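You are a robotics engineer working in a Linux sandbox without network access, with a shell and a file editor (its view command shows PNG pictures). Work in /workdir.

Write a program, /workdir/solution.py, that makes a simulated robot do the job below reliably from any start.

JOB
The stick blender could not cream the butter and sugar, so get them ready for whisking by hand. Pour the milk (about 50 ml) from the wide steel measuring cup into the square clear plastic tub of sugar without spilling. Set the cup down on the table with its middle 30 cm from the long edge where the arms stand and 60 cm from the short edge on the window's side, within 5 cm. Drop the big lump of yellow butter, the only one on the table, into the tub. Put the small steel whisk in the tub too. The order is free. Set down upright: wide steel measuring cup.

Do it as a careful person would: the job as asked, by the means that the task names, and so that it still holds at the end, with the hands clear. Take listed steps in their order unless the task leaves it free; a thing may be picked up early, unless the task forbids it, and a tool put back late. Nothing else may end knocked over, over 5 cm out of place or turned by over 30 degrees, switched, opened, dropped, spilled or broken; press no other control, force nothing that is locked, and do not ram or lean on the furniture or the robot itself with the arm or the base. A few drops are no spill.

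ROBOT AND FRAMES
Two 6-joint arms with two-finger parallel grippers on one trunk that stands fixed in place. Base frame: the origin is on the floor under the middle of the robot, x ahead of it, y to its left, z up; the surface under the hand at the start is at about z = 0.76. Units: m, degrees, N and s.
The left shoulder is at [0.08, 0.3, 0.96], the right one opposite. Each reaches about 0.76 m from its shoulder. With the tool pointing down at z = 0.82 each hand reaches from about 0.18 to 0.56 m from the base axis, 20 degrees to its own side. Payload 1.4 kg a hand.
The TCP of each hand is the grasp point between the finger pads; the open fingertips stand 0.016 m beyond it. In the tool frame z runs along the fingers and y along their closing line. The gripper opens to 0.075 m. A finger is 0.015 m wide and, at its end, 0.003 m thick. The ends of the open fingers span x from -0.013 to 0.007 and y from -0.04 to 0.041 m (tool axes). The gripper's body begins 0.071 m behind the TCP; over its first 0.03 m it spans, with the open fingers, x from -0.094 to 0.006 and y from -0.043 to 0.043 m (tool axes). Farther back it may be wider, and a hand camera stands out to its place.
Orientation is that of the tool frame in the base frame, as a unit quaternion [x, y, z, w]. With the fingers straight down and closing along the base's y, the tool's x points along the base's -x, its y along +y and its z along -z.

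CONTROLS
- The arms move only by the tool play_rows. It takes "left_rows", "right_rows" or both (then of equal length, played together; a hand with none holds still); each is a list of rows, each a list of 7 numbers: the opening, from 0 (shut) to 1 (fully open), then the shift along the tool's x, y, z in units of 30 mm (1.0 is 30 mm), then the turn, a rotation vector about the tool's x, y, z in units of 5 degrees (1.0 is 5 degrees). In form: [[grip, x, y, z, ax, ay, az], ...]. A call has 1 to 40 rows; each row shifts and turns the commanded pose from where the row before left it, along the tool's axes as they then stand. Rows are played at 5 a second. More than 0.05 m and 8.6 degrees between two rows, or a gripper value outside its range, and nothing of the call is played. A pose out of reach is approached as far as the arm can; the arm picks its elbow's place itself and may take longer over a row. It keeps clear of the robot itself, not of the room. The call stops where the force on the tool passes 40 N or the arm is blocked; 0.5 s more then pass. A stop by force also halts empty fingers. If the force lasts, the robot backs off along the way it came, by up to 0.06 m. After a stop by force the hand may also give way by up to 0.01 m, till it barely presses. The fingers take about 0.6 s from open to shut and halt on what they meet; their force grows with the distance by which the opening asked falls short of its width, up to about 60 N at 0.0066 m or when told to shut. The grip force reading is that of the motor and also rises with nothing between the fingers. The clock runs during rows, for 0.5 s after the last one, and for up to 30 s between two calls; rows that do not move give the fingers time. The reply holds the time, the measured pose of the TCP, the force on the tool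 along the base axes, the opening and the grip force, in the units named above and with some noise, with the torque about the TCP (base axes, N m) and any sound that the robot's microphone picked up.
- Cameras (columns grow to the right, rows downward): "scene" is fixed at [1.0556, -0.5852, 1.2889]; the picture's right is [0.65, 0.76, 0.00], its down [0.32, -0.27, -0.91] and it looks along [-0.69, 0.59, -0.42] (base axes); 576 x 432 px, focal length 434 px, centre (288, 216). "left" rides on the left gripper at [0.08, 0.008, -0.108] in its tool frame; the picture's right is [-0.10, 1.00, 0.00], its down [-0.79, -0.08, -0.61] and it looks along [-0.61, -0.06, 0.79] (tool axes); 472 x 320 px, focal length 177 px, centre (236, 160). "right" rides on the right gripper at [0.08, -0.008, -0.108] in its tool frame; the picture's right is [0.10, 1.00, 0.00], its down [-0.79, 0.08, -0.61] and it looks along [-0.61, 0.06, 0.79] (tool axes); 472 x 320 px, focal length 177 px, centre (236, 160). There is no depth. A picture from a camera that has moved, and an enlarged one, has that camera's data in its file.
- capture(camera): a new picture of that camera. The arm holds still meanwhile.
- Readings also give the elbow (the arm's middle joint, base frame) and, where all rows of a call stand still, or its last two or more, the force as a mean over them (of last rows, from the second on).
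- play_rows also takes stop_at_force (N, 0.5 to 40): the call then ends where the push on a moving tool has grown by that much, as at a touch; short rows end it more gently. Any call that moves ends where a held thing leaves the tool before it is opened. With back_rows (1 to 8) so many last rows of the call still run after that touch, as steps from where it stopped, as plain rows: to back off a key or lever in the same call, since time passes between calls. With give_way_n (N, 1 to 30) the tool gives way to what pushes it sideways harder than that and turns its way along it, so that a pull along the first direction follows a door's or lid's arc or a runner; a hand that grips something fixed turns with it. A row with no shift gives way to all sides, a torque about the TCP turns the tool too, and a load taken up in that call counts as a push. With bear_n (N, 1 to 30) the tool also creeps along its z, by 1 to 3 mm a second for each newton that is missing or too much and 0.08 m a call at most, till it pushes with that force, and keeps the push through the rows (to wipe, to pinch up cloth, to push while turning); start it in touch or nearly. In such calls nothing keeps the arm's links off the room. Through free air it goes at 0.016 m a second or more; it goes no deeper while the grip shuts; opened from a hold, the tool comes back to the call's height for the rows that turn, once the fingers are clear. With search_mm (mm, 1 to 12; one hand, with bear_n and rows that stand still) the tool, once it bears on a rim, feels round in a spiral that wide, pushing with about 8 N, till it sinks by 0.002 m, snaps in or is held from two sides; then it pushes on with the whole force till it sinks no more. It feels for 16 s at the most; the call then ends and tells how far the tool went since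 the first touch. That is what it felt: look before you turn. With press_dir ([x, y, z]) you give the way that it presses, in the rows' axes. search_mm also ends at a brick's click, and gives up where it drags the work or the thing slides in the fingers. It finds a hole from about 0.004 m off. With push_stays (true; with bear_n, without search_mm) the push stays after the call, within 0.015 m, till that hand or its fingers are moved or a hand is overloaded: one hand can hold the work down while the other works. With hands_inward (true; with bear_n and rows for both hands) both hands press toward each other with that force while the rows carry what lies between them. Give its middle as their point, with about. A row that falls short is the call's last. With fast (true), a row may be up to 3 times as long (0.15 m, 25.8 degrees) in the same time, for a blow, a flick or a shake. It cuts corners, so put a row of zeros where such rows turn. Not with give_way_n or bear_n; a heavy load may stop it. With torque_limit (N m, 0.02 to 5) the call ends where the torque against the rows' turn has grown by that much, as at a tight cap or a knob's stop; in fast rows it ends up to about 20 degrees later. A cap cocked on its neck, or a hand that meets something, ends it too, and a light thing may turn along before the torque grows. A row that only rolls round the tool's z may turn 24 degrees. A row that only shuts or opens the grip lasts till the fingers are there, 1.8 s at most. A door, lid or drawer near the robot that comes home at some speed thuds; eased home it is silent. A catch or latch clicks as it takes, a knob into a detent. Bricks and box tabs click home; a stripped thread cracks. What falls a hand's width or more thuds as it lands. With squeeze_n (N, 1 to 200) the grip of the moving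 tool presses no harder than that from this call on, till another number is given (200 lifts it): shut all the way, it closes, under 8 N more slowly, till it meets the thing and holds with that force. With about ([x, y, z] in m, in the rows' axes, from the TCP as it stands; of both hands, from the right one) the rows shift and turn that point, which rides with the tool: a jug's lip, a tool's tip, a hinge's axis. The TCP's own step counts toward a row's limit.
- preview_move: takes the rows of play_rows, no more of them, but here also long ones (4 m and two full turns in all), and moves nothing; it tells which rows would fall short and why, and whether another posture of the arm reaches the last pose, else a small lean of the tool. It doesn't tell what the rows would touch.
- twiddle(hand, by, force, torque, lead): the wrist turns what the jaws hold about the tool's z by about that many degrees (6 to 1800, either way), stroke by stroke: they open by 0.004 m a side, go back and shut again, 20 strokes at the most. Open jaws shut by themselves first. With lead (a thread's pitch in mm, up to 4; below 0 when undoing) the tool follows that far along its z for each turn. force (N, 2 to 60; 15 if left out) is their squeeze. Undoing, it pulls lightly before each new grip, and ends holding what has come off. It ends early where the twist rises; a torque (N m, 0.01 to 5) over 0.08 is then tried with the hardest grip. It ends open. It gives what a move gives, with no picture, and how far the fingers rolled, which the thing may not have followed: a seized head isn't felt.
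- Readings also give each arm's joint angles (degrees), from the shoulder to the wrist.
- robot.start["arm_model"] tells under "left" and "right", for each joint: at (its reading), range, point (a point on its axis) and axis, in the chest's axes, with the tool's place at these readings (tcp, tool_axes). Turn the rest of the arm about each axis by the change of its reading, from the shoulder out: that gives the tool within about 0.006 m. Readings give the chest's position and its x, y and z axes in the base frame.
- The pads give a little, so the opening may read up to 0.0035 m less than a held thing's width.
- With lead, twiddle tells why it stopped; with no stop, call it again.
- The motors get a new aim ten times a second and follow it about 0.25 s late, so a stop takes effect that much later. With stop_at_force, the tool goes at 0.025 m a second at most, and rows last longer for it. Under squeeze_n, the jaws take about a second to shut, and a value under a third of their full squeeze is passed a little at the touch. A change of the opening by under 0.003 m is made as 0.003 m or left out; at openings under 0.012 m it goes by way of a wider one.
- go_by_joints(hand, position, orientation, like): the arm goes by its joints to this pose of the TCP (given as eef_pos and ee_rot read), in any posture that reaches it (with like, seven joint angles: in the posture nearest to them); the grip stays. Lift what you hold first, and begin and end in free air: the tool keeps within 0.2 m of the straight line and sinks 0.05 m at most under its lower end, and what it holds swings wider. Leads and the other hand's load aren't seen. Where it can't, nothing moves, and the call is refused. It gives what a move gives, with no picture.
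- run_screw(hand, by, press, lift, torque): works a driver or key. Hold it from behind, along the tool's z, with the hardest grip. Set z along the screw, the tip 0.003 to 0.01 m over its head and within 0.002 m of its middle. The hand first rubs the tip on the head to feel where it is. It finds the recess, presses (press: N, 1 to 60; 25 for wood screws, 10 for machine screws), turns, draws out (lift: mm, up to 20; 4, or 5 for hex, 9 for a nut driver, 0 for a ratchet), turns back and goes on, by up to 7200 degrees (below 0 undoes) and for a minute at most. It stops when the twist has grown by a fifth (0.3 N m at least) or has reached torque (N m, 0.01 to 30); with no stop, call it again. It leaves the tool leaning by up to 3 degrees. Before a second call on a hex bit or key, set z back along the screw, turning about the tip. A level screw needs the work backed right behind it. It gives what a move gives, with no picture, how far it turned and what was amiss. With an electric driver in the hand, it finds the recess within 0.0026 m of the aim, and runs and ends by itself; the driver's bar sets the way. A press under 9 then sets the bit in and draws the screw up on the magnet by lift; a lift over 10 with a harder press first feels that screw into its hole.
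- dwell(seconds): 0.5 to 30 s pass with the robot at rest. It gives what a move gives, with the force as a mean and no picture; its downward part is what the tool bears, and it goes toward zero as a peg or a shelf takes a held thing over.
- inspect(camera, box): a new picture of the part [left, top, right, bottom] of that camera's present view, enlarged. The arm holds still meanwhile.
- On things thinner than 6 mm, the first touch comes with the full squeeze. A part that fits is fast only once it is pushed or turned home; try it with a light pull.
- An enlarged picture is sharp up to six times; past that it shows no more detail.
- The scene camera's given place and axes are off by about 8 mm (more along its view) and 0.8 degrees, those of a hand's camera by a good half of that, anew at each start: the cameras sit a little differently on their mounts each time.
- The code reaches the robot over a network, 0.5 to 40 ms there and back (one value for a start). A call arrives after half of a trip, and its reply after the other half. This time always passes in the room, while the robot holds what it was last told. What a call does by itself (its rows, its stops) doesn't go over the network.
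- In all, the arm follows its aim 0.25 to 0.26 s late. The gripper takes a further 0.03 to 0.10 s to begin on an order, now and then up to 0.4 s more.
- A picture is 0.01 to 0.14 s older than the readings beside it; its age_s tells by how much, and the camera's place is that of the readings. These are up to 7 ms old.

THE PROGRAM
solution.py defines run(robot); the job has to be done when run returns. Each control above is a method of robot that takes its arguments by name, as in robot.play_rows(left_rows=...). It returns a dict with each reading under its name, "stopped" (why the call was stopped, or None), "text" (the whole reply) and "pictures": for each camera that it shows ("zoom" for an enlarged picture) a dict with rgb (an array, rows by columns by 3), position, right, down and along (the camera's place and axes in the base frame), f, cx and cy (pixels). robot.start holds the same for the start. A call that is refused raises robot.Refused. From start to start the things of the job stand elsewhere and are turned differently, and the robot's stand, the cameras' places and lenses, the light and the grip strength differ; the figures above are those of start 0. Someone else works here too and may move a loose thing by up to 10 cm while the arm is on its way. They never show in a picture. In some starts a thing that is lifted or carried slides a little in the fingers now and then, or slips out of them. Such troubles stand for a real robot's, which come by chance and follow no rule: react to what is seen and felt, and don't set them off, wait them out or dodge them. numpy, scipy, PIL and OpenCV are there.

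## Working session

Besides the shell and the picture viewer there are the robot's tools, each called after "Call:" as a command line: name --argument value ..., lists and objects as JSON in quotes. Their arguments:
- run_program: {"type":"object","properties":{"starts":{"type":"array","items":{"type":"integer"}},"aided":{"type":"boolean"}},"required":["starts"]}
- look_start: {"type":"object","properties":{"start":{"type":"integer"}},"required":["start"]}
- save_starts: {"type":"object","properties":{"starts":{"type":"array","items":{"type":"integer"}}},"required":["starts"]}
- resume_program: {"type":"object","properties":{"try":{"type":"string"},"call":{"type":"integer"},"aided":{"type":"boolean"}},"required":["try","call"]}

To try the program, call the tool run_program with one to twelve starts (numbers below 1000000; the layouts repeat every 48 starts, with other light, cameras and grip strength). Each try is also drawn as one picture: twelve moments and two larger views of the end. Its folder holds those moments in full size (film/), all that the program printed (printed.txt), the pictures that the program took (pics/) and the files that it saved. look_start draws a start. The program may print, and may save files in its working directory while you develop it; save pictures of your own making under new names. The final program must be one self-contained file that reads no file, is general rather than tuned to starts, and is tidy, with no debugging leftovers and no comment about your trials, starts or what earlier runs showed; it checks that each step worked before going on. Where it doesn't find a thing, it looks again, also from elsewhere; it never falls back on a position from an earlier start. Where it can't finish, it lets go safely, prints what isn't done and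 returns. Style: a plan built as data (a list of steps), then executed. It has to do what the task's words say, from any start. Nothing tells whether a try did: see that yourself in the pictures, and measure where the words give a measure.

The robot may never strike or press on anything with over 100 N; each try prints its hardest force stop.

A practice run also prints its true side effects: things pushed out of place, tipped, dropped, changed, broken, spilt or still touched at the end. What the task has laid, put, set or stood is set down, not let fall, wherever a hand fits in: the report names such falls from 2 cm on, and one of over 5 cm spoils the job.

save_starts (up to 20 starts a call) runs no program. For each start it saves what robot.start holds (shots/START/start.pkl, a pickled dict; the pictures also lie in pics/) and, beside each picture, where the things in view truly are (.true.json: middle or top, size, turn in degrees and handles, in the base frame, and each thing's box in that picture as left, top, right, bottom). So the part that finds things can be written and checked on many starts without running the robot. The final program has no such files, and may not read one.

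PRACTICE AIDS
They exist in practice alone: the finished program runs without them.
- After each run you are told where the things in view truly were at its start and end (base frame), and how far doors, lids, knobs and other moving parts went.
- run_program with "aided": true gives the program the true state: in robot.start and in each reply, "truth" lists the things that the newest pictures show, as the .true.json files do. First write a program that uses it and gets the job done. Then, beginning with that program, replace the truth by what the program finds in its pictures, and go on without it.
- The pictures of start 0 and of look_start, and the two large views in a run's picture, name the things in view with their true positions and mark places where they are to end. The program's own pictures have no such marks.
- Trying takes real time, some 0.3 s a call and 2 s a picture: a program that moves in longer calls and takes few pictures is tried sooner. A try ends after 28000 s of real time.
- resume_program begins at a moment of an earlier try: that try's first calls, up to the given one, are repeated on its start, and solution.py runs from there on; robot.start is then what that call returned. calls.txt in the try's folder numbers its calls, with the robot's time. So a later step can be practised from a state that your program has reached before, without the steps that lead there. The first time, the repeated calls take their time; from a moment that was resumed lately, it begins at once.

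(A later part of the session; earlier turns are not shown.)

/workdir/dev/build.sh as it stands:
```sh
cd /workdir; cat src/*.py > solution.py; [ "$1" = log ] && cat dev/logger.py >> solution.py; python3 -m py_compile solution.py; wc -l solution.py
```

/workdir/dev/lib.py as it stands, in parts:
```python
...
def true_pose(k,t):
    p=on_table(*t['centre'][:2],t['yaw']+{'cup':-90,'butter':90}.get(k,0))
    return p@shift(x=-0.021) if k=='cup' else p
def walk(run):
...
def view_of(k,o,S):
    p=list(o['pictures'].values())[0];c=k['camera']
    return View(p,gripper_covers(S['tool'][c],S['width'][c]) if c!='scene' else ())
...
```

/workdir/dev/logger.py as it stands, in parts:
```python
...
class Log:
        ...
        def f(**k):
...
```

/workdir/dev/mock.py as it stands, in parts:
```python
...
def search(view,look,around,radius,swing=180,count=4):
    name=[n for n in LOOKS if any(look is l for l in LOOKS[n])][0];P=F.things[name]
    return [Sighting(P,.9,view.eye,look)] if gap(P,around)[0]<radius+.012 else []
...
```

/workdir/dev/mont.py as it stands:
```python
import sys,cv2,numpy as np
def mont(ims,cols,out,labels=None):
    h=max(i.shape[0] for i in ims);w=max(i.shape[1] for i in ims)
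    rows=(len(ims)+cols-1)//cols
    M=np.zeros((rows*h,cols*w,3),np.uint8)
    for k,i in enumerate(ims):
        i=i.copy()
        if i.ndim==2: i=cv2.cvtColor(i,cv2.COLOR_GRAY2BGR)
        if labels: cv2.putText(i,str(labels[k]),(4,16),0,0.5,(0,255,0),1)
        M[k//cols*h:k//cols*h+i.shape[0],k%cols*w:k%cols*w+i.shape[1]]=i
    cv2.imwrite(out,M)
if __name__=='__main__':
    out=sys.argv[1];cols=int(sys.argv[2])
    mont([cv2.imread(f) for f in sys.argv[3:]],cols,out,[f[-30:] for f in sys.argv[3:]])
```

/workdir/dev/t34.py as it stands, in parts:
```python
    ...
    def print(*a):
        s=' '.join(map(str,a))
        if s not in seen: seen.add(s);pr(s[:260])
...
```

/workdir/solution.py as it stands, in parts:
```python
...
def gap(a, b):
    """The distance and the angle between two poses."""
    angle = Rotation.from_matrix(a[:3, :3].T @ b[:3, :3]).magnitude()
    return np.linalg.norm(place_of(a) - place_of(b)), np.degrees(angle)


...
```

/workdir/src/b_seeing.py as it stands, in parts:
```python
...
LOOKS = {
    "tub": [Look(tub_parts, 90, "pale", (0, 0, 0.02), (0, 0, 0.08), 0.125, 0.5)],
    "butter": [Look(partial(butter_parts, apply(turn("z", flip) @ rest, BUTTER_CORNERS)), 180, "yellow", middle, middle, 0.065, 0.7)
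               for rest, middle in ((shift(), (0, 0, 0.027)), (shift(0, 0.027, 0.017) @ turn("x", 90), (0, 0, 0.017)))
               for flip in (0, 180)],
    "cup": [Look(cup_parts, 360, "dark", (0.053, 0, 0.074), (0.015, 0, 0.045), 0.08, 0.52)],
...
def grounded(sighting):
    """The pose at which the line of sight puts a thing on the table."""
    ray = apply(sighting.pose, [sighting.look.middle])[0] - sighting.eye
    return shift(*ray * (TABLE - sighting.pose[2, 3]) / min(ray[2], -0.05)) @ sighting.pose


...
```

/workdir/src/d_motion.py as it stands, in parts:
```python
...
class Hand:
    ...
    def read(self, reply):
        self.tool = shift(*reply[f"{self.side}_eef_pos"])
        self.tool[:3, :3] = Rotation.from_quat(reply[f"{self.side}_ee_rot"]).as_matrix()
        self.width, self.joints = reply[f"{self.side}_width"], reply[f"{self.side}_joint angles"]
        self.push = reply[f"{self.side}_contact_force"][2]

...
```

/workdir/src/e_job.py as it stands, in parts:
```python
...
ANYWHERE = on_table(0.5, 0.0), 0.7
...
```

```bash
cd /workdir && cat dev/logger.py | cut -c1-220; cat dev/t32.py | cut -c1-220; cat dev/lib.py | cut -c1-200; ls runs
```

```text
# ======== dev logger
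import pickle,sys,time,traceback
np.set_printoptions(precision=1,suppress=True,linewidth=200)
NAMES={'butter piece':'butter','clear plastic tub':'tub','wide steel measuring cup':'cup','small steel whisk':'whisk'}
def true_pose(k,t):
    p=on_table(*t['centre'][:2],t['yaw']+{'cup':-90,'butter':90}.get(k,0))
    return p@shift(x=-0.021) if k=='cup' else p
def _tag():
    f=sys._getframe(2);out=[];name=''
    while f:
        if isinstance(f.f_locals.get('self'),Job) and f.f_code.co_name not in('go','look_for_all'):
            out.append(f.f_code.co_name);name=name or (f.f_locals.get('name') if isinstance(f.f_locals.get('name'),str) else '')
        f=f.f_back
    return ' '.join([out[0] if out else '',name or '-',*out[1:]])
class Log:
    def __init__(s,robot): s.r=robot;s.start=robot.start;s.Refused=robot.Refused;s.L=[('start',{},robot.start)];s.T={};s.corner=None;s.t=0;s.note(robot.start,'');s.E=[]
    def note(s,o,tag):
        s.t=o.get('time',s.t)
        for t in o.get('truth',[]):
            k=NAMES.get(t['name'])
            if t['name']=='sponge' and s.corner is None: s.corner=np.array(t['centre'][:2])+[-0.12,1.25]
            if k:
                if k in s.T and np.linalg.norm(np.subtract(t['centre'],s.T[k]['centre']))>0.004 and not(LOG_JOB and LOG_JOB[0].held and LOG_JOB[0].held.name==k): s.p('TRUE',tag[:22],k,s.T[k]['centre'],'->',t['centre'],t[
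                s.T[k]=t
    def p(s,*a): open('dev.txt','a').write(' '.join(map(str,(len(s.L),f't{s.t:.0f}',*a)))+'\n')
    def err(s,k,pose):
        if k not in s.T: return ''
        T=true_pose(k,s.T[k]);return np.r_[(place_of(pose)-place_of(T))*1000,wrap(yaw_of(pose)-yaw_of(T),LOOKS[k][0].period)].round().astype(int)
    def __getattr__(s,n):
        def f(**k):
            tag=_tag()
            try: o=getattr(s.r,n)(**k)
            except s.Refused as e: s.p('REFUSED',n,tag,e);raise
            s.L.append((n,dict(k,tag=tag),o));s.note(o,tag)
            if o.get('stopped'): s.p('STOP',tag,k.get('stop_at_force'),o['stopped'][:60])
            for x in o:
                if 'heard' in x or 'reach' in x: s.p('!!',tag,x,o[x])
            return o
        return f
LOG_JOB=[];_run=run
def run(robot):
    r=Log(robot);t0=time.process_time()
    def after(cls,n,g):
        f=getattr(cls,n)
        def w(me,*a,**k):
            if cls is Job and not LOG_JOB: LOG_JOB.append(me)
            v=f(me,*a,**k);g(me,v,*a);return v
        setattr(cls,n,w)
        for i,st in enumerate(PLAN): PLAN[i]=st._replace(check=w if st.check is f else st.check,actions=[(w,*a[1:]) if a[0] is f else a for a in st.actions])
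    def held(j,t):
        if j.held and j.held.name in r.T:
            n=j.held.name;c={'cup':(0.021,0,0.049),'butter':(0,0,0.028),'whisk':(0,0,0.023)}[n]
            r.p(t,n,'true-believed',((np.array(r.T[n]['centre'])-apply(j.held.hand.tool@inverse(j.held.pose),[c])[0])*1000).round(),'from tub',((np.array(r.T[n]['centre'])-r.T['tub']['centre']-[0,0,.071])*1000).round(),'
    after(Eyes,'sight',lambda e,v,c,view,n,ar,rad:r.p('  sight',c,n,*((f'{v.score:.2f}',r.err(n,v.pose),'g',r.err(n,grounded(v))[:2]) if v else ['-'])))
    after(Job,'find',lambda j,v,names:r.p('FOUND',*[f'{n} {r.err(n,j.room.things[n]) if n in j.room.things else None}' for n in names]))
    for n in('survey','measure_corner'): after(Job,n,lambda j,v:r.p('GOAL',j.room.goal.round(3).tolist(),'err',None if r.corner is None else ((j.room.goal-r.corner-[.3,-.6])*1000).round()))
    after(Job,'look_at',lambda j,v,h,n,hold:r.p('look_at',n,h.side,hold.pose[:3,2].round(1),hold.pose[:3,0].round(1),'ok' if v else 'AGAIN'))
    after(Job,'close_in',lambda j,v,h,n,hold,seen,tr:r.p('close_in',n,tr,*(['GONE'] if v is None else ['step',((place_of(v)-place_of(seen.pose))*1000).round(),'err',r.err(n,v)])))
    after(Job,'grasp',lambda j,v,h,n,hold,th:r.p('grasp',n,'ok' if v else 'FAILED',h.width,*(['off',((inverse(hold.pose)@j.held.pose)[:3,3]*1000).round()] if v else [])))
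    after(Job,'lower',lambda j,v,tool,b:r.p('lower',j.held.name,'tool-target',((place_of(j.held.hand.tool)-place_of(tool))*1000).round()))
    after(Job,'follow_tub',lambda j,v:(v and r.p('TUB MOVED',r.err('tub',j.room.things['tub']))))
    after(Job,'require_tub_in_place',lambda j,v:held(j,'at tub'))
    after(Job,'choose',lambda j,v,use:r.p('choose',use,round(float(USES[use](j.room,j.held.hand.side,j.held.pose)[0]),2)))
    after(Job,'sugar_whiteness',lambda j,v:r.p('white',{k:round(float(x),2) for k,x in v.items()}))
    for n in('butter_is_in_tub','milk_is_in_tub','cup_is_at_goal','whisk_is_in_tub'): after(Job,n,lambda j,v,n=n:r.p('CHECK',n,v))
    try: _run(r)
    except Exception: traceback.print_exc(file=sys.stdout)
    finally:
        if r.T:
            T=r.T;c=np.array(T['tub']['centre'])
            r.p('END cup-goal',((np.array(T['cup']['centre'][:2])-r.corner-[.3,-.6])*1000).round(),'axis',((place_of(true_pose('cup',T['cup']))[:2]-r.corner-[.3,-.6])*1000).round(),'tilt',T['cup']['tilt'],'butter',((T['b
        r.p('cpu',round(time.process_time()-t0))
        pickle.dump(r.L,open('log.pkl','wb'))
exec(open('dev/lib.py').read())
import os,time
R={};t0=time.process_time()
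for run in sorted(glob.glob('runs/01*')+glob.glob('runs/008*')):
  C=pickle.load(open(run+'/cams.pkl','rb')) if os.path.exists(run+'/cams.pkl') else {}
  for i,n,k,o,S in walk(run):
    tg=k.get('tag','').split()
    if not(tg and (n,tg[0]) in(('capture','close_in'),('inspect','look_at')) and tg[1] in sys.argv[1]): continue
    nm=tg[1];t=S['T'][nm]
    if t['tilt']>(25 if nm=='whisk' else 0): continue
    v=view_of(k,o,S);P=true_pose(nm,t);look=LOOKS[nm][0];j=i-(n=='inspect')
    f=search(v,look,P,.02,30,3)
    if not f: continue
    f=f[0];ref=[{'cup':(.053,0,.074),'whisk':(-.07,0,.011),'butter':(0,0,.025)}[nm]];row=[]
    tp=apply(P,ref)[0];cal=j in C and C[j][2]>.5
    if cal: tc=shift(*C[j][1]);tc[:3,:3]=C[j][0];tp2=apply(v.camera@inverse(tc),[tp])[0]
    a,b=apply(f.pose,ref)[0],apply(grounded(f),ref)[0];T=S['tool'][k['camera']][:3,:3]
    R.setdefault((nm,tg[0]),[]).append((cal,f.score,wrap(yaw_of(f.pose)-yaw_of(P),180 if nm=='butter' else 360),(a-tp)@T*1000,(b-tp)@T*1000,*(((a-tp2)@T*1000,(b-tp2)@T*1000) if cal else ()),run[9:],i))
pickle.dump(R,open('dev/t32.pkl','wb'))
for key,L in R.items():
    print(key,len(L),'score',np.percentile([l[1] for l in L],[0,10,50]).round(2).tolist(),'yaw',np.percentile(np.abs([l[2] for l in L]),[50,90,100]))
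    for lab,sel,c in(('base',L,3),('hand',[l for l in L if l[0]],5)):
        A,B=np.array([l[c] for l in sel]),np.array([l[c+1] for l in sel])
        for w in(0,.5,1): E=A+w*(B-A);print('  ',lab,len(sel),'w',w,'mean',E.mean(0),'sd',E.std(0),'max',np.abs(E).max(0))
print(time.process_time()-t0)
import pickle,sys,glob,re,cv2,numpy as np
sys.path.insert(0,'/workdir/dev')
from mont import mont
np.set_printoptions(precision=1,suppress=True,linewidth=200)
for _f in sorted(glob.glob('/workdir/src/[a-e]*.py')): exec(compile(open(_f).read(),_f,'exec'))
NAMES={'butter piece':'butter','clear plastic tub':'tub','wide steel measuring cup':'cup','small steel whisk':'whisk'}
def true_pose(k,t):
    p=on_table(*t['centre'][:2],t['yaw']+{'cup':-90,'butter':90}.get(k,0))
    return p@shift(x=-0.021) if k=='cup' else p
def walk(run):
    "yields (index,name,kwargs,reply,state) with state: T truth, tool/width/joints per side, corner"
    L=pickle.load(open(run+'/log.pkl','rb'));S={'T':{},'tool':{},'width':{},'joints':{},'corner':None}
    for i,(n,k,o) in enumerate(L):
        for t in o.get('truth',[]):
            if t['name']=='sponge' and S['corner'] is None: S['corner']=np.array(t['centre'][:2])+[-0.12,1.25]
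            if t['name'] in NAMES: S['T']={**S['T'],NAMES[t['name']]:t}
        for s in SIDES:
            if s+'_eef_pos' in o:
                P=shift(*o[s+'_eef_pos']);P[:3,:3]=Rotation.from_quat(o[s+'_ee_rot']).as_matrix()
                S['tool']={**S['tool'],s:P};S['width']={**S['width'],s:o[s+'_width']}
        yield i,n,k,o,dict(S)
RUNS=['runs/006_start0']+sorted(glob.glob('runs/007_*'))
def view_of(k,o,S):
    p=list(o['pictures'].values())[0];c=k['camera']
    return View(p,gripper_covers(S['tool'][c],S['width'][c]) if c!='scene' else ())
def draw(v,name,pose,im=None,z=1):
    if im is None: im=cv2.resize((v.rgb[...,::-1]*(0.6+0.4*v.free[...,None])).astype('u1'),None,fx=z,fy=z,interpolation=cv2.INTER_CUBIC)
    if pose is None: return im
    eye=apply(inverse(pose),[v.eye])
    for p in LOOKS[name][0].parts(eye):
        uv=v.project(apply(pose,p.points).reshape(-1,3))[0]
        col=(0,255,0) if p.cue=='edge' else (255,0,0) if p.weight>0 else (0,0,255)
        for u in uv: cv2.circle(im,tuple(np.clip((u+0.5)*z,-999,9999).astype(int).tolist()),1,col,-1)
    return im
def perr(name,pose,t):
    T=true_pose(name,t);return np.r_[(place_of(pose)-place_of(T))*1000,wrap(yaw_of(pose)-yaw_of(T),LOOKS[name][0].period)]
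def true_views(runs=None,qmin=0.55):
    for run in runs or RUNS:
        C=pickle.load(open(run+'/cams.pkl','rb'))
        for i,n,k,o,S in walk(run):
            j=i-(n=='inspect')
            if n in('capture','inspect') and j in C and C[j][2]>qmin:
                v=view_of(k,o,S);R,t,q=C[j];v.camera=shift(*t);v.camera[:3,:3]=R;v.eye=np.array(t);yield run,i,n,k,v,S
def crop(v,name,pose,size=300,rad=None,marks=True):
    rad=rad or {'cup':.075,'butter':.05,'whisk':.14,'tub':.12}[name]
    c=apply(pose,[{'cup':(0.015,0,.04),'butter':(0,0,.028),'whisk':(0,0,.01),'tub':(0,0,.08)}[name]])[0];u,z=v.project(c);s=size/2/(v.focal*rad/max(z,.05))
    M=np.array([[s,0,size/2-s*u[0]],[0,s,size/2-s*u[1]]]);im=cv2.warpAffine((v.rgb[...,::-1]*(0.6+0.4*v.free[...,None])).astype('u1'),M,(size,size),flags=cv2.INTER_CUBIC)
    if marks:
      for p in LOOKS[name][0].parts(apply(inverse(pose),[v.eye])):
        if p.along is None and marks<2: continue
        for w in v.project(apply(pose,p.points).reshape(-1,3))[0]: cv2.circle(im,tuple(np.clip(M@np.r_[w,1],-999,9999).round().astype(int).tolist()),1,(0,255,0) if p.along is not None else (255,0,0) i
    return im
003_start3
004_start0
005_start12
006_start0
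007_start1
007_start2
007_start3
007_start4
007_start5
007_start6
007_start7
007_start8
008_start0
008_start1
009_start1
009_start6
010_start1
010_start10
010_start12
010_start17
010_start2
010_start28
010_start29
010_start3
010_start4
010_start6
010_start7
010_start9
```

```bash
cd /workdir && cat > dev/t35.py <<'EOF'
exec(open('dev/lib.py').read())
import time
rows=[]
for run in sorted(glob.glob('runs/010*'))[int(sys.argv[1])::2]:
  out=[];t0=time.process_time();c=0
  for i,n,k,o,S in walk(run):
    tg=k.get('tag','').split()
    if not(n=='capture' and tg and tg[0]=='find' and 'survey' in tg): continue
    v=view_of(k,o,S);P=true_pose('butter',S['T']['butter']);c+=1
    fits=sorted([f for look in LOOKS['butter'] for f in search(v,look,*ANYWHERE)],key=lambda f:-f.score)
    d=[gap(grounded(f),P)[0] for f in fits]
    good=max([f.score for f,x in zip(fits,d) if x<.07],default=0);bad=max([f.score for f,x in zip(fits,d) if x>=.07],default=0)
    out.append(f'{k["camera"][0]}{good:.2f}/{bad:.2f}')
  print(run[9:],*out,'cpu/pic',round((time.process_time()-t0)/c,1))
EOF
(python3 dev/t35.py 0 & python3 dev/t35.py 1; wait) 2>&1 | cut -c1-200
```

```text
start1 r0.87/0.22 r0.98/0.00 r0.85/0.00 l0.95/0.00 l1.02/0.00 l0.83/0.44 s0.82/0.51 cpu/pic 0.6
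start12 r0.88/0.00 r0.95/0.00 r0.72/0.00 l0.96/0.00 l0.92/0.00 l0.91/0.00 s0.38/0.31 cpu/pic 0.6
start2 r0.97/0.00 r0.00/0.51 r0.95/0.00 l1.01/0.00 l0.91/0.62 l0.79/0.45 s0.96/0.00 cpu/pic 0.6
start29 r0.99/0.00 r0.00/0.00 r0.92/0.00 l1.00/0.00 l0.93/0.00 l0.80/0.42 s0.84/0.71 cpu/pic 0.5
start4 l1.01/0.00 l0.00/0.17 l0.99/0.00 r0.96/0.00 r0.00/0.35 r0.78/0.00 s0.76/0.00 cpu/pic 0.5
start7 r0.98/0.00 r0.00/0.00 r0.77/0.00 l0.99/0.00 l0.00/0.61 l0.96/0.00 s0.90/0.00 cpu/pic 0.5
start10 l0.99/0.00 l0.00/0.67 l0.93/0.00 r0.99/0.00 r0.00/0.48 r0.85/0.00 s0.36/0.27 cpu/pic 0.7
start17 r0.98/0.00 r0.95/0.00 r0.72/0.00 l0.89/0.00 l0.97/0.00 l0.95/0.00 s0.86/0.00 cpu/pic 0.6
start28 r0.99/0.00 r0.00/0.11 r0.77/0.00 l0.85/0.62 l0.72/0.63 l0.93/0.72 s0.63/0.52 cpu/pic 0.6
start3 r0.87/0.00 r0.99/0.00 r0.64/0.00 l0.94/0.00 l0.98/0.00 l0.94/0.37 s0.92/0.00 cpu/pic 0.6
start6 l0.85/0.00 l0.00/0.56 l0.73/0.53 r1.01/0.00 r0.00/0.48 r0.79/0.00 s0.74/0.00 cpu/pic 0.7
start9 r0.98/0.00 r0.87/0.00 r0.92/0.00 l0.99/0.00 l0.97/0.00 l0.92/0.00 s0.64/0.00 cpu/pic 0.6
```

```bash
cd /workdir && sh dev/build.sh log
```

```text
1591 solution.py
```

Call:
run_program --starts '[2,9,10,12,4,29,5,8,11,13,14,15]' --aided true

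```text
start 2: the program ran to its end; ended at 232 s after 188 calls; force stops 0; side effects: none; picture: runs/011_start2/film.png
truly, at the start (base frame, m): butter piece middle [0.394, -0.17, 0.789], turned -147.0 degrees; clear plastic tub middle [0.659, -0.015, 0.831], turned -109.0 degrees; wide steel measuring cup middle [0.427, 0.165, 0.808], turned 31.0 degrees; small steel whisk middle [0.482, -0.085, 0.783], turned -94.0 degrees; sponge middle [0.4, -0.45, 0.776]; large glass mixing bowl middle [0.704, -0.467, 0.813], turned -90.0 degrees; kitchen scale middle [0.695, 0.47, 0.769], turned -90.0 degrees; steel serving spoon middle [0.752, -0.46, 0.833], turned -173.0 degrees; salt mill plunger middle [0.768, -0.049, 0.878], slid to -0.0 (shut 0.0, open 0.016)
truly, at the end (base frame, m): butter piece middle [0.649, -0.036, 0.793], turned 119.0 degrees; clear plastic tub middle [0.659, -0.015, 0.831], turned -109.0 degrees; wide steel measuring cup middle [0.557, 0.194, 0.808], turned -51.0 degrees; baking table top [0.77, 0.14, 0.76], turned -90.0 degrees; small steel whisk middle [0.677, -0.017, 0.87], turned 143.0 degrees; sponge middle [0.4, -0.45, 0.776]; kitchen scale tare button middle [0.609, 0.415, 0.779], slid to -0.0 (shut 0.0, open 0.002)
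truly, parts that move: salt mill plunger slides from 0 (shut) to 16 (open) mm: -0 at the start, -0 to -0 on the way, -0 at the end; kitchen scale tare button slides from 0 (shut) to 2 (open) mm: -0 at the start, -0 to -0 on the way, -0 at the end; dial turns from 0 (shut) to 355 (open) degrees: 0 at the start, 0 to 0 on the way, 0 at the end
All done.

start 9: the program ran to its end; ended at 229 s after 183 calls; force stops 0; side effects: none; picture: runs/011_start9/film.png
truly, at the start (base frame, m): butter piece middle [0.448, -0.146, 0.789], turned -104.0 degrees; clear plastic tub middle [0.601, -0.047, 0.831], turned 68.0 degrees; wide steel measuring cup middle [0.351, 0.017, 0.808], turned -137.0 degrees; small steel whisk middle [0.453, -0.307, 0.783], turned -62.0 degrees; kitchen scale tare button middle [0.609, 0.315, 0.779], slid to -0.0 (shut 0.0, open 0.002); sponge middle [0.4, -0.55, 0.776]; kitchen scale middle [0.695, 0.37, 0.769], turned -90.0 degrees; dial middle [0.61, 0.6, 0.808], turned to 0.0 degrees (shut 0.0, open 355.0); kitchen timer middle [0.61, 0.6, 0.777], turned -90.0 degrees; salt mill plunger middle [0.768, -0.149, 0.878], slid to -0.0 (shut 0.0, open 0.016); steel salt mill middle [0.768, -0.149, 0.812], turned -90.0 degrees; large glass mixing bowl middle [0.704, -0.567, 0.813], turned -90.0 degrees; steel serving spoon middle [0.752, -0.56, 0.833], turned -173.0 degrees; silicone spatula middle [0.74, 0.6, 0.766], turned -90.0 degrees
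truly, at the end (base frame, m): butter piece middle [0.593, -0.028, 0.794], turned -62.0 degrees; clear plastic tub middle [0.601, -0.047, 0.831], turned 68.0 degrees; wide steel measuring cup middle [0.579, 0.107, 0.808], turned -60.0 degrees; baking table top [0.77, 0.04, 0.76], turned -90.0 degrees; small steel whisk middle [0.566, -0.059, 0.862], turned -19.0 degrees; sponge middle [0.4, -0.55, 0.776]; dial middle [0.61, 0.6, 0.808], turned to 0.0 degrees (shut 0.0, open 355.0)
truly, parts that move: kitchen scale tare button slides from 0 (shut) to 2 (open) mm: -0 at the start, -0 to -0 on the way, -0 at the end; dial turns from 0 (shut) to 355 (open) degrees: 0 at the start, 0 to 0 on the way, 0 at the end; salt mill plunger slides from 0 (shut) to 16 (open) mm: -0 at the start, -0 to -0 on the way, -0 at the end
All done.

start 10: the program ran to its end; ended at 334 s after 279 calls; force stops 0; side effects: none; picture: runs/011_start10/film.png
truly, at the start (base frame, m): butter piece middle [0.282, -0.148, 0.789], turned -126.0 degrees; clear plastic tub middle [0.55, -0.159, 0.831], turned -79.0 degrees; wide steel measuring cup middle [0.296, 0.155, 0.808], turned -175.0 degrees; baking table top [0.72, 0.09, 0.76], turned -90.0 degrees; small steel whisk middle [0.523, -0.302, 0.783], turned 171.0 degrees; sponge middle [0.35, -0.5, 0.776]; kitchen scale middle [0.645, 0.42, 0.769], turned -90.0 degrees; large glass mixing bowl middle [0.654, -0.517, 0.813], turned -90.0 degrees; steel serving spoon middle [0.702, -0.51, 0.833], turned -173.0 degrees; salt mill plunger middle [0.718, -0.099, 0.878], slid to -0.0 (shut 0.0, open 0.016); steel salt mill middle [0.718, -0.099, 0.812], turned -90.0 degrees; dial middle [0.56, 0.65, 0.808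], turned to 0.0 degrees (shut 0.0, open 355.0); kitchen timer middle [0.56, 0.65, 0.777], turned -90.0 degrees; strawberry middle [0.776, -0.19, 0.781], turned 8.0 degrees; strawberry middle [0.797, -0.222, 0.78], turned -134.0 degrees; gold butter wrapper middle [0.798, -0.349, 0.788], turned -112.0 degrees
truly, at the end (base frame, m): butter piece middle [0.552, -0.134, 0.8], turned -86.0 degrees; clear plastic tub middle [0.55, -0.159, 0.831], turned -80.0 degrees; wide steel measuring cup middle [0.524, 0.154, 0.808], turned -79.0 degrees; baking table top [0.72, 0.09, 0.76], turned -90.0 degrees; small steel whisk middle [0.559, -0.143, 0.862], turned -120.0 degrees; sponge middle [0.35, -0.5, 0.776]; kitchen scale tare button middle [0.559, 0.365, 0.779], slid to -0.0 (shut 0.0, open 0.002); kitchen scale middle [0.645, 0.42, 0.769], turned -90.0 degrees; dial middle [0.56, 0.65, 0.808], turned to 0.0 degrees (shut 0.0, open 355.0); large glass mixing bowl middle [0.654, -0.517, 0.813], turned -90.0 degrees
truly, parts that move: salt mill plunger slides from 0 (shut) to 16 (open) mm: -0 at the start, -0 to -0 on the way, -0 at the end; dial turns from 0 (shut) to 355 (open) degrees: 0 at the start, 0 to 0 on the way, 0 at the end; kitchen scale tare button slides from 0 (shut) to 2 (open) mm: -0 at the start, -0 to -0 on the way, -0 at the end
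drop the butter into the tub: the right hand stopped: stopped in row 17 (right hand): the held thing left the tool; the commanded pose is now the measured one
put the whisk into the tub: the right hand stopped: stopped in row 4 (right hand): the held thing left the tool; the commanded pose is now the measured one
All done.

start 12: the program ran to its end; ended at 238 s after 188 calls; force stops 0; side effects: none; picture: runs/011_start12/film.png
truly, at the start (base frame, m): butter piece middle [0.397, -0.058, 0.789], turned 12.0 degrees; clear plastic tub middle [0.614, -0.023, 0.831], turned -115.0 degrees; wide steel measuring cup middle [0.543, 0.226, 0.808], turned 75.0 degrees; baking table top [0.82, 0.14, 0.76], turned -90.0 degrees; small steel whisk middle [0.497, -0.276, 0.783], turned -103.0 degrees; sponge middle [0.45, -0.45, 0.776]; large glass mixing bowl middle [0.754, -0.467, 0.813], turned -90.0 degrees; kitchen scale middle [0.745, 0.47, 0.769], turned -90.0 degrees; steel serving spoon middle [0.802, -0.46, 0.833], turned -173.0 degrees
truly, at the end (base frame, m): butter piece middle [0.618, -0.049, 0.798], turned 90.0 degrees; clear plastic tub middle [0.614, -0.023, 0.831], turned -116.0 degrees; wide steel measuring cup middle [0.608, 0.18, 0.808], turned -48.0 degrees; baking table top [0.82, 0.14, 0.76], turned -90.0 degrees; small steel whisk middle [0.639, -0.007, 0.871], turned 179.0 degrees; sponge middle [0.45, -0.45, 0.776]; kitchen scale tare button middle [0.659, 0.415, 0.779], slid to -0.0 (shut 0.0, open 0.002)
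truly, parts that move: kitchen scale tare button slides from 0 (shut) to 2 (open) mm: -0 at the start, -0 to -0 on the way, -0 at the end; salt mill plunger slides from 0 (shut) to 16 (open) mm: -0 at the start, -0 to -0 on the way, -0 at the end; dial turns from 0 (shut) to 355 (open) degrees: 0 at the start, 0 to 0 on the way, 0 at the end
All done.

start 4: the program ran to its end; ended at 254 s after 199 calls; force stops 0; side effects: none; picture: runs/011_start4/film.png
truly, at the start (base frame, m): butter piece middle [0.325, -0.06, 0.789], turned -94.0 degrees; clear plastic tub middle [0.644, -0.129, 0.831], turned 34.0 degrees; wide steel measuring cup middle [0.334, 0.162, 0.808], turned -40.0 degrees; baking table top [0.77, 0.09, 0.76], turned -90.0 degrees; small steel whisk middle [0.452, -0.301, 0.783], turned 23.0 degrees; sponge middle [0.4, -0.5, 0.776]; kitchen scale tare button middle [0.609, 0.365, 0.779], slid to -0.0 (shut 0.0, open 0.002); kitchen scale middle [0.695, 0.42, 0.769], turned -90.0 degrees; large glass mixing bowl middle [0.704, -0.517, 0.813], turned -90.0 degrees; steel serving spoon middle [0.752, -0.51, 0.833], turned -173.0 degrees; dial middle [0.61, 0.65, 0.808], turned to 0.0 degrees (shut 0.0, open 355.0); kitchen timer middle [0.61, 0.65, 0.777], turned -90.0 degrees; salt mill plunger middle [0.768, -0.099, 0.878], slid to -0.0 (shut 0.0, open 0.016); steel salt mill middle [0.768, -0.099, 0.812], turned -90.0 degrees
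truly, at the end (base frame, m): butter piece middle [0.638, -0.11, 0.796], turned -66.0 degrees; clear plastic tub middle [0.644, -0.129, 0.831], turned 34.0 degrees; wide steel measuring cup middle [0.574, 0.159, 0.808], turned -52.0 degrees; baking table top [0.77, 0.09, 0.76], turned -90.0 degrees; small steel whisk middle [0.616, -0.124, 0.871], turned -50.0 degrees; sponge middle [0.4, -0.5, 0.776]; kitchen scale tare button middle [0.609, 0.365, 0.779], slid to -0.0 (shut 0.0, open 0.002)
truly, parts that move: kitchen scale tare button slides from 0 (shut) to 2 (open) mm: -0 at the start, -0 to -0 on the way, -0 at the end; dial turns from 0 (shut) to 355 (open) degrees: 0 at the start, 0 to 0 on the way, 0 at the end; salt mill plunger slides from 0 (shut) to 16 (open) mm: -0 at the start, -0 to -0 on the way, -0 at the end
All done.

start 29: the program ran to its end; ended at 313 s after 242 calls; force stops 0; side effects: none; picture: runs/011_start29/film.png
truly, at the start (base frame, m): butter piece middle [0.37, -0.148, 0.789], turned -156.0 degrees; clear plastic tub middle [0.63, -0.145, 0.831], turned -107.0 degrees; wide steel measuring cup middle [0.424, 0.119, 0.808], turned 168.0 degrees; small steel whisk middle [0.414, -0.264, 0.783], turned 13.0 degrees; sponge middle [0.4, -0.45, 0.776]; large glass mixing bowl middle [0.704, -0.467, 0.813], turned -90.0 degrees; kitchen scale middle [0.695, 0.47, 0.769], turned -90.0 degrees; salt mill plunger middle [0.768, -0.049, 0.878], slid to -0.0 (shut 0.0, open 0.016)
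truly, at the end (base frame, m): butter piece middle [0.641, -0.127, 0.797], turned -81.0 degrees; clear plastic tub middle [0.63, -0.145, 0.831], turned -107.0 degrees; wide steel measuring cup middle [0.57, 0.197, 0.808], turned -39.0 degrees; baking table top [0.77, 0.14, 0.76], turned -90.0 degrees; small steel whisk middle [0.637, -0.173, 0.865], turned 157.0 degrees; sponge middle [0.4, -0.45, 0.776]; kitchen scale tare button middle [0.609, 0.415, 0.779], slid to -0.0 (shut 0.0, open 0.002)
truly, parts that move: salt mill plunger slides from 0 (shut) to 16 (open) mm: -0 at the start, -0 to -0 on the way, -0 at the end; kitchen scale tare button slides from 0 (shut) to 2 (open) mm: -0 at the start, -0 to -0 on the way, -0 at the end; dial turns from 0 (shut) to 355 (open) degrees: 0 at the start, 0 to 0 on the way, 0 at the end
put the whisk into the tub: the right hand stopped: stopped in row 17 (right hand): the held thing left the tool; the commanded pose is now the measured one
All done.

start 5: the program ran to its end; ended at 209 s after 202 calls; force stops 0; side effects: none; picture: runs/011_start5/film.png
truly, at the start (base frame, m): butter piece middle [0.491, -0.022, 0.789], turned 12.0 degrees; clear plastic tub middle [0.648, -0.109, 0.831], turned 18.0 degrees; wide steel measuring cup middle [0.469, 0.205, 0.808], turned -69.0 degrees; baking table top [0.77, 0.09, 0.76], turned -90.0 degrees; small steel whisk middle [0.547, -0.297, 0.783], turned 140.0 degrees; sponge middle [0.4, -0.5, 0.776]; kitchen scale tare button middle [0.609, 0.365, 0.779], slid to -0.0 (shut 0.0, open 0.002); kitchen scale middle [0.695, 0.42, 0.769], turned -90.0 degrees; large glass mixing bowl middle [0.704, -0.517, 0.813], turned -90.0 degrees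; steel serving spoon middle [0.752, -0.51, 0.833], turned -173.0 degrees; dial middle [0.61, 0.65, 0.808], turned to 0.0 degrees (shut 0.0, open 355.0); salt mill plunger middle [0.768, -0.099, 0.878], slid to -0.0 (shut 0.0, open 0.016); kitchen timer middle [0.61, 0.65, 0.777], turned -90.0 degrees; steel salt mill middle [0.768, -0.099, 0.812], turned -90.0 degrees
truly, at the end (base frame, m): butter piece middle [0.646, -0.125, 0.794], turned 60.0 degrees; clear plastic tub middle [0.648, -0.109, 0.831], turned 18.0 degrees; wide steel measuring cup middle [0.574, 0.149, 0.808], turned -49.0 degrees; baking table top [0.77, 0.09, 0.76], turned -90.0 degrees; small steel whisk middle [0.666, -0.11, 0.873], turned 160.0 degrees; sponge middle [0.4, -0.5, 0.776]; kitchen scale tare button middle [0.609, 0.365, 0.779], slid to -0.0 (shut 0.0, open 0.002)
truly, parts that move: kitchen scale tare button slides from 0 (shut) to 2 (open) mm: -0 at the start, -0 to -0 on the way, -0 at the end; dial turns from 0 (shut) to 355 (open) degrees: 0 at the start, 0 to 0 on the way, 0 at the end; salt mill plunger slides from 0 (shut) to 16 (open) mm: -0 at the start, -0 to -0 on the way, -0 at the end
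All done.

start 8: the program ran to its end; ended at 235 s after 193 calls; force stops 0; side effects: none; picture: runs/011_start8/film.png
truly, at the start (base frame, m): butter piece middle [0.302, -0.105, 0.789], turned 11.0 degrees; clear plastic tub middle [0.539, -0.11, 0.831], turned -133.0 degrees; wide steel measuring cup middle [0.447, 0.132, 0.808], turned 69.0 degrees; small steel whisk middle [0.403, -0.358, 0.783], turned -120.0 degrees; kitchen scale tare button middle [0.609, 0.315, 0.779], slid to -0.0 (shut 0.0, open 0.002); sponge middle [0.4, -0.55, 0.776]; kitchen scale middle [0.695, 0.37, 0.769], turned -90.0 degrees; dial middle [0.61, 0.6, 0.808], turned to 0.0 degrees (shut 0.0, open 355.0); kitchen timer middle [0.61, 0.6, 0.777], turned -90.0 degrees; salt mill plunger middle [0.768, -0.149, 0.878], slid to -0.0 (shut 0.0, open 0.016); steel salt mill middle [0.768, -0.149, 0.812], turned -90.0 degrees; large glass mixing bowl middle [0.704, -0.567, 0.813], turned -90.0 degrees; steel serving spoon middle [0.752, -0.56, 0.833], turned -173.0 degrees; strawberry middle [0.826, -0.24, 0.781], turned 8.0 degrees; silicone spatula middle [0.74, 0.6, 0.766], turned -90.0 degrees
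truly, at the end (base frame, m): butter piece middle [0.558, -0.135, 0.802], turned 132.0 degrees; clear plastic tub middle [0.539, -0.11, 0.831], turned -133.0 degrees; wide steel measuring cup middle [0.577, 0.103, 0.808], turned -51.0 degrees; baking table top [0.77, 0.04, 0.76], turned -90.0 degrees; small steel whisk middle [0.557, -0.115, 0.859], turned -176.0 degrees; sponge middle [0.4, -0.55, 0.776]; kitchen scale tare button middle [0.609, 0.315, 0.779], slid to -0.0 (shut 0.0, open 0.002); dial middle [0.61, 0.6, 0.808], turned to 0.0 degrees (shut 0.0, open 355.0)
truly, parts that move: kitchen scale tare button slides from 0 (shut) to 2 (open) mm: -0 at the start, -0 to -0 on the way, -0 at the end; dial turns from 0 (shut) to 355 (open) degrees: 0 at the start, 0 to 0 on the way, 0 at the end; salt mill plunger slides from 0 (shut) to 16 (open) mm: -0 at the start, -0 to -0 on the way, -0 at the end
All done.

start 11: the program ran to its end; ended at 253 s after 190 calls; force stops 0; side effects: none; picture: runs/011_start11/film.png
truly, at the start (base frame, m): butter piece middle [0.339, -0.112, 0.789], turned -137.0 degrees; clear plastic tub middle [0.544, -0.212, 0.831], turned 166.0 degrees; wide steel measuring cup middle [0.298, 0.142, 0.808], turned 144.0 degrees; baking table top [0.72, 0.09, 0.76], turned -90.0 degrees; small steel whisk middle [0.336, -0.29, 0.783], turned -68.0 degrees; kitchen scale tare button middle [0.559, 0.365, 0.779], slid to -0.0 (shut 0.0, open 0.002); sponge middle [0.35, -0.5, 0.776]; kitchen scale middle [0.645, 0.42, 0.769], turned -90.0 degrees; large glass mixing bowl middle [0.654, -0.517, 0.813], turned -90.0 degrees; steel serving spoon middle [0.702, -0.51, 0.833], turned -173.0 degrees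; salt mill plunger middle [0.718, -0.099, 0.878], slid to -0.0 (shut 0.0, open 0.016); steel salt mill middle [0.718, -0.099, 0.812], turned -90.0 degrees; dial middle [0.56, 0.65, 0.808], turned to 0.0 degrees (shut 0.0, open 355.0); kitchen timer middle [0.56, 0.65, 0.777], turned -90.0 degrees; strawberry middle [0.776, -0.19, 0.781], turned 8.0 degrees; strawberry middle [0.797, -0.222, 0.78], turned -134.0 degrees
truly, at the end (base frame, m): butter piece middle [0.555, -0.19, 0.799], turned -91.0 degrees; clear plastic tub middle [0.544, -0.212, 0.831], turned 165.0 degrees; wide steel measuring cup middle [0.521, 0.142, 0.808], turned -48.0 degrees; baking table top [0.72, 0.09, 0.76], turned -90.0 degrees; small steel whisk middle [0.56, -0.2, 0.861], turned -142.0 degrees; sponge middle [0.35, -0.5, 0.776]; kitchen scale tare button middle [0.559, 0.365, 0.779], slid to -0.0 (shut 0.0, open 0.002); kitchen scale middle [0.645, 0.42, 0.769], turned -90.0 degrees; dial middle [0.56, 0.65, 0.808], turned to 0.0 degrees (shut 0.0, open 355.0); large glass mixing bowl middle [0.654, -0.517, 0.813], turned -90.0 degrees
truly, parts that move: kitchen scale tare button slides from 0 (shut) to 2 (open) mm: -0 at the start, -0 to -0 on the way, -0 at the end; salt mill plunger slides from 0 (shut) to 16 (open) mm: -0 at the start, -0 to -0 on the way, -0 at the end; dial turns from 0 (shut) to 355 (open) degrees: 0 at the start, 0 to 0 on the way, 0 at the end
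All done.

start 13: the program ran to its end; ended at 235 s after 191 calls; force stops 0; side effects: none; picture: runs/011_start13/film.png
truly, at the start (base frame, m): butter piece middle [0.442, 0.066, 0.789], turned 49.0 degrees; clear plastic tub middle [0.645, -0.094, 0.831], turned 170.0 degrees; wide steel measuring cup middle [0.575, 0.124, 0.808], turned -150.0 degrees; baking table top [0.77, 0.14, 0.76], turned -90.0 degrees; small steel whisk middle [0.346, -0.247, 0.783], turned 132.0 degrees; sponge middle [0.4, -0.45, 0.776]; large glass mixing bowl middle [0.704, -0.467, 0.813], turned -90.0 degrees; kitchen scale middle [0.695, 0.47, 0.769], turned -90.0 degrees; steel serving spoon middle [0.752, -0.46, 0.833], turned -173.0 degrees; salt mill plunger middle [0.768, -0.049, 0.878], slid to -0.0 (shut 0.0, open 0.016)
truly, at the end (base frame, m): butter piece middle [0.642, -0.091, 0.791], turned 59.0 degrees; clear plastic tub middle [0.645, -0.094, 0.831], turned 170.0 degrees; wide steel measuring cup middle [0.582, 0.199, 0.808], turned -52.0 degrees; baking table top [0.77, 0.14, 0.76], turned -90.0 degrees; small steel whisk middle [0.664, -0.083, 0.878], turned -146.0 degrees; sponge middle [0.4, -0.45, 0.776]; kitchen scale tare button middle [0.609, 0.415, 0.779], slid to -0.0 (shut 0.0, open 0.002)
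truly, parts that move: salt mill plunger slides from 0 (shut) to 16 (open) mm: -0 at the start, -0 to -0 on the way, -0 at the end; kitchen scale tare button slides from 0 (shut) to 2 (open) mm: -0 at the start, -0 to -0 on the way, -0 at the end; dial turns from 0 (shut) to 355 (open) degrees: 0 at the start, 0 to 0 on the way, 0 at the end
All done.

start 14: the program ran to its end; ended at 196 s after 176 calls; force stops 0; side effects: none; picture: runs/011_start14/film.png
truly, at the start (base frame, m): butter piece middle [0.314, -0.146, 0.789], turned 55.0 degrees; clear plastic tub middle [0.522, -0.144, 0.831], turned 47.0 degrees; wide steel measuring cup middle [0.394, 0.123, 0.808], turned 98.0 degrees; small steel whisk middle [0.502, -0.295, 0.783], turned 166.0 degrees; kitchen scale tare button middle [0.609, 0.315, 0.779], slid to -0.0 (shut 0.0, open 0.002); sponge middle [0.4, -0.55, 0.776]; kitchen scale middle [0.695, 0.37, 0.769], turned -90.0 degrees; dial middle [0.61, 0.6, 0.808], turned to 0.0 degrees (shut 0.0, open 355.0); kitchen timer middle [0.61, 0.6, 0.777], turned -90.0 degrees; salt mill plunger middle [0.768, -0.149, 0.878], slid to -0.0 (shut 0.0, open 0.016); steel salt mill middle [0.768, -0.149, 0.812], turned -90.0 degrees; large glass mixing bowl middle [0.704, -0.567, 0.813], turned -90.0 degrees; strawberry middle [0.826, -0.24, 0.781], turned 8.0 degrees; silicone spatula middle [0.74, 0.6, 0.766], turned -90.0 degrees
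truly, at the end (base frame, m): butter piece middle [0.545, -0.155, 0.801], turned 127.0 degrees; clear plastic tub middle [0.522, -0.144, 0.831], turned 47.0 degrees; wide steel measuring cup middle [0.572, 0.126, 0.808], turned -53.0 degrees; baking table top [0.77, 0.04, 0.76], turned -90.0 degrees; small steel whisk middle [0.502, -0.295, 0.783], turned 166.0 degrees; sponge middle [0.4, -0.55, 0.776]; kitchen scale tare button middle [0.609, 0.315, 0.779], slid to -0.0 (shut 0.0, open 0.002); dial middle [0.61, 0.6, 0.808], turned to 0.0 degrees (shut 0.0, open 355.0)
truly, parts that move: kitchen scale tare button slides from 0 (shut) to 2 (open) mm: -0 at the start, -0 to -0 on the way, -0 at the end; dial turns from 0 (shut) to 355 (open) degrees: 0 at the start, 0 to 0 on the way, 0 at the end; salt mill plunger slides from 0 (shut) to 16 (open) mm: -0 at the start, -0 to -0 on the way, -0 at the end
put the whisk into the tub: no hand can take the whisk where it is
put the whisk into the tub: no hand can take the whisk where it is
put the whisk into the tub: no hand can take the whisk where it is
put the whisk into the tub: no hand can take the whisk where it is
Not done: put the whisk into the tub

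start 15: the program ran to its end; ended at 261 s after 203 calls; force stops 0; side effects: none; picture: runs/011_start15/film.png
truly, at the start (base frame, m): butter piece middle [0.261, -0.182, 0.789], turned 167.0 degrees; clear plastic tub middle [0.603, -0.009, 0.831], turned -169.0 degrees; wide steel measuring cup middle [0.437, 0.205, 0.808], turned 26.0 degrees; baking table top [0.72, 0.09, 0.76], turned -90.0 degrees; small steel whisk middle [0.406, -0.296, 0.783], turned 55.0 degrees; kitchen scale tare button middle [0.559, 0.365, 0.779], slid to -0.0 (shut 0.0, open 0.002); sponge middle [0.35, -0.5, 0.776]; kitchen scale middle [0.645, 0.42, 0.769], turned -90.0 degrees; large glass mixing bowl middle [0.654, -0.517, 0.813], turned -90.0 degrees; steel serving spoon middle [0.702, -0.51, 0.833], turned -173.0 degrees; salt mill plunger middle [0.718, -0.099, 0.878], slid to -0.0 (shut 0.0, open 0.016); steel salt mill middle [0.718, -0.099, 0.812], turned -90.0 degrees; dial middle [0.56, 0.65, 0.808], turned to 0.0 degrees (shut 0.0, open 355.0); kitchen timer middle [0.56, 0.65, 0.777], turned -90.0 degrees; strawberry middle [0.776, -0.19, 0.781], turned 8.0 degrees; gold butter wrapper middle [0.798, -0.349, 0.788], turned -112.0 degrees
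truly, at the end (base frame, m): butter piece middle [0.612, -0.036, 0.797], turned 108.0 degrees; clear plastic tub middle [0.603, -0.009, 0.831], turned -169.0 degrees; wide steel measuring cup middle [0.532, 0.138, 0.808], turned -47.0 degrees; baking table top [0.72, 0.09, 0.76], turned -90.0 degrees; small steel whisk middle [0.625, -0.026, 0.863], turned 130.0 degrees; sponge middle [0.35, -0.5, 0.776]; kitchen scale tare button middle [0.559, 0.365, 0.779], slid to -0.0 (shut 0.0, open 0.002); large glass mixing bowl middle [0.654, -0.517, 0.813], turned -90.0 degrees; kitchen scale middle [0.645, 0.42, 0.769], turned -90.0 degrees; dial middle [0.56, 0.65, 0.808], turned to 0.0 degrees (shut 0.0, open 355.0); steel serving spoon middle [0.702, -0.51, 0.833], turned -173.0 degrees
truly, parts that move: kitchen scale tare button slides from 0 (shut) to 2 (open) mm: -0 at the start, -0 to -0 on the way, -0 at the end; salt mill plunger slides from 0 (shut) to 16 (open) mm: -0 at the start, -0 to -0 on the way, -0 at the end; dial turns from 0 (shut) to 355 (open) degrees: 0 at the start, 0 to 0 on the way, 0 at the end
All done.
```

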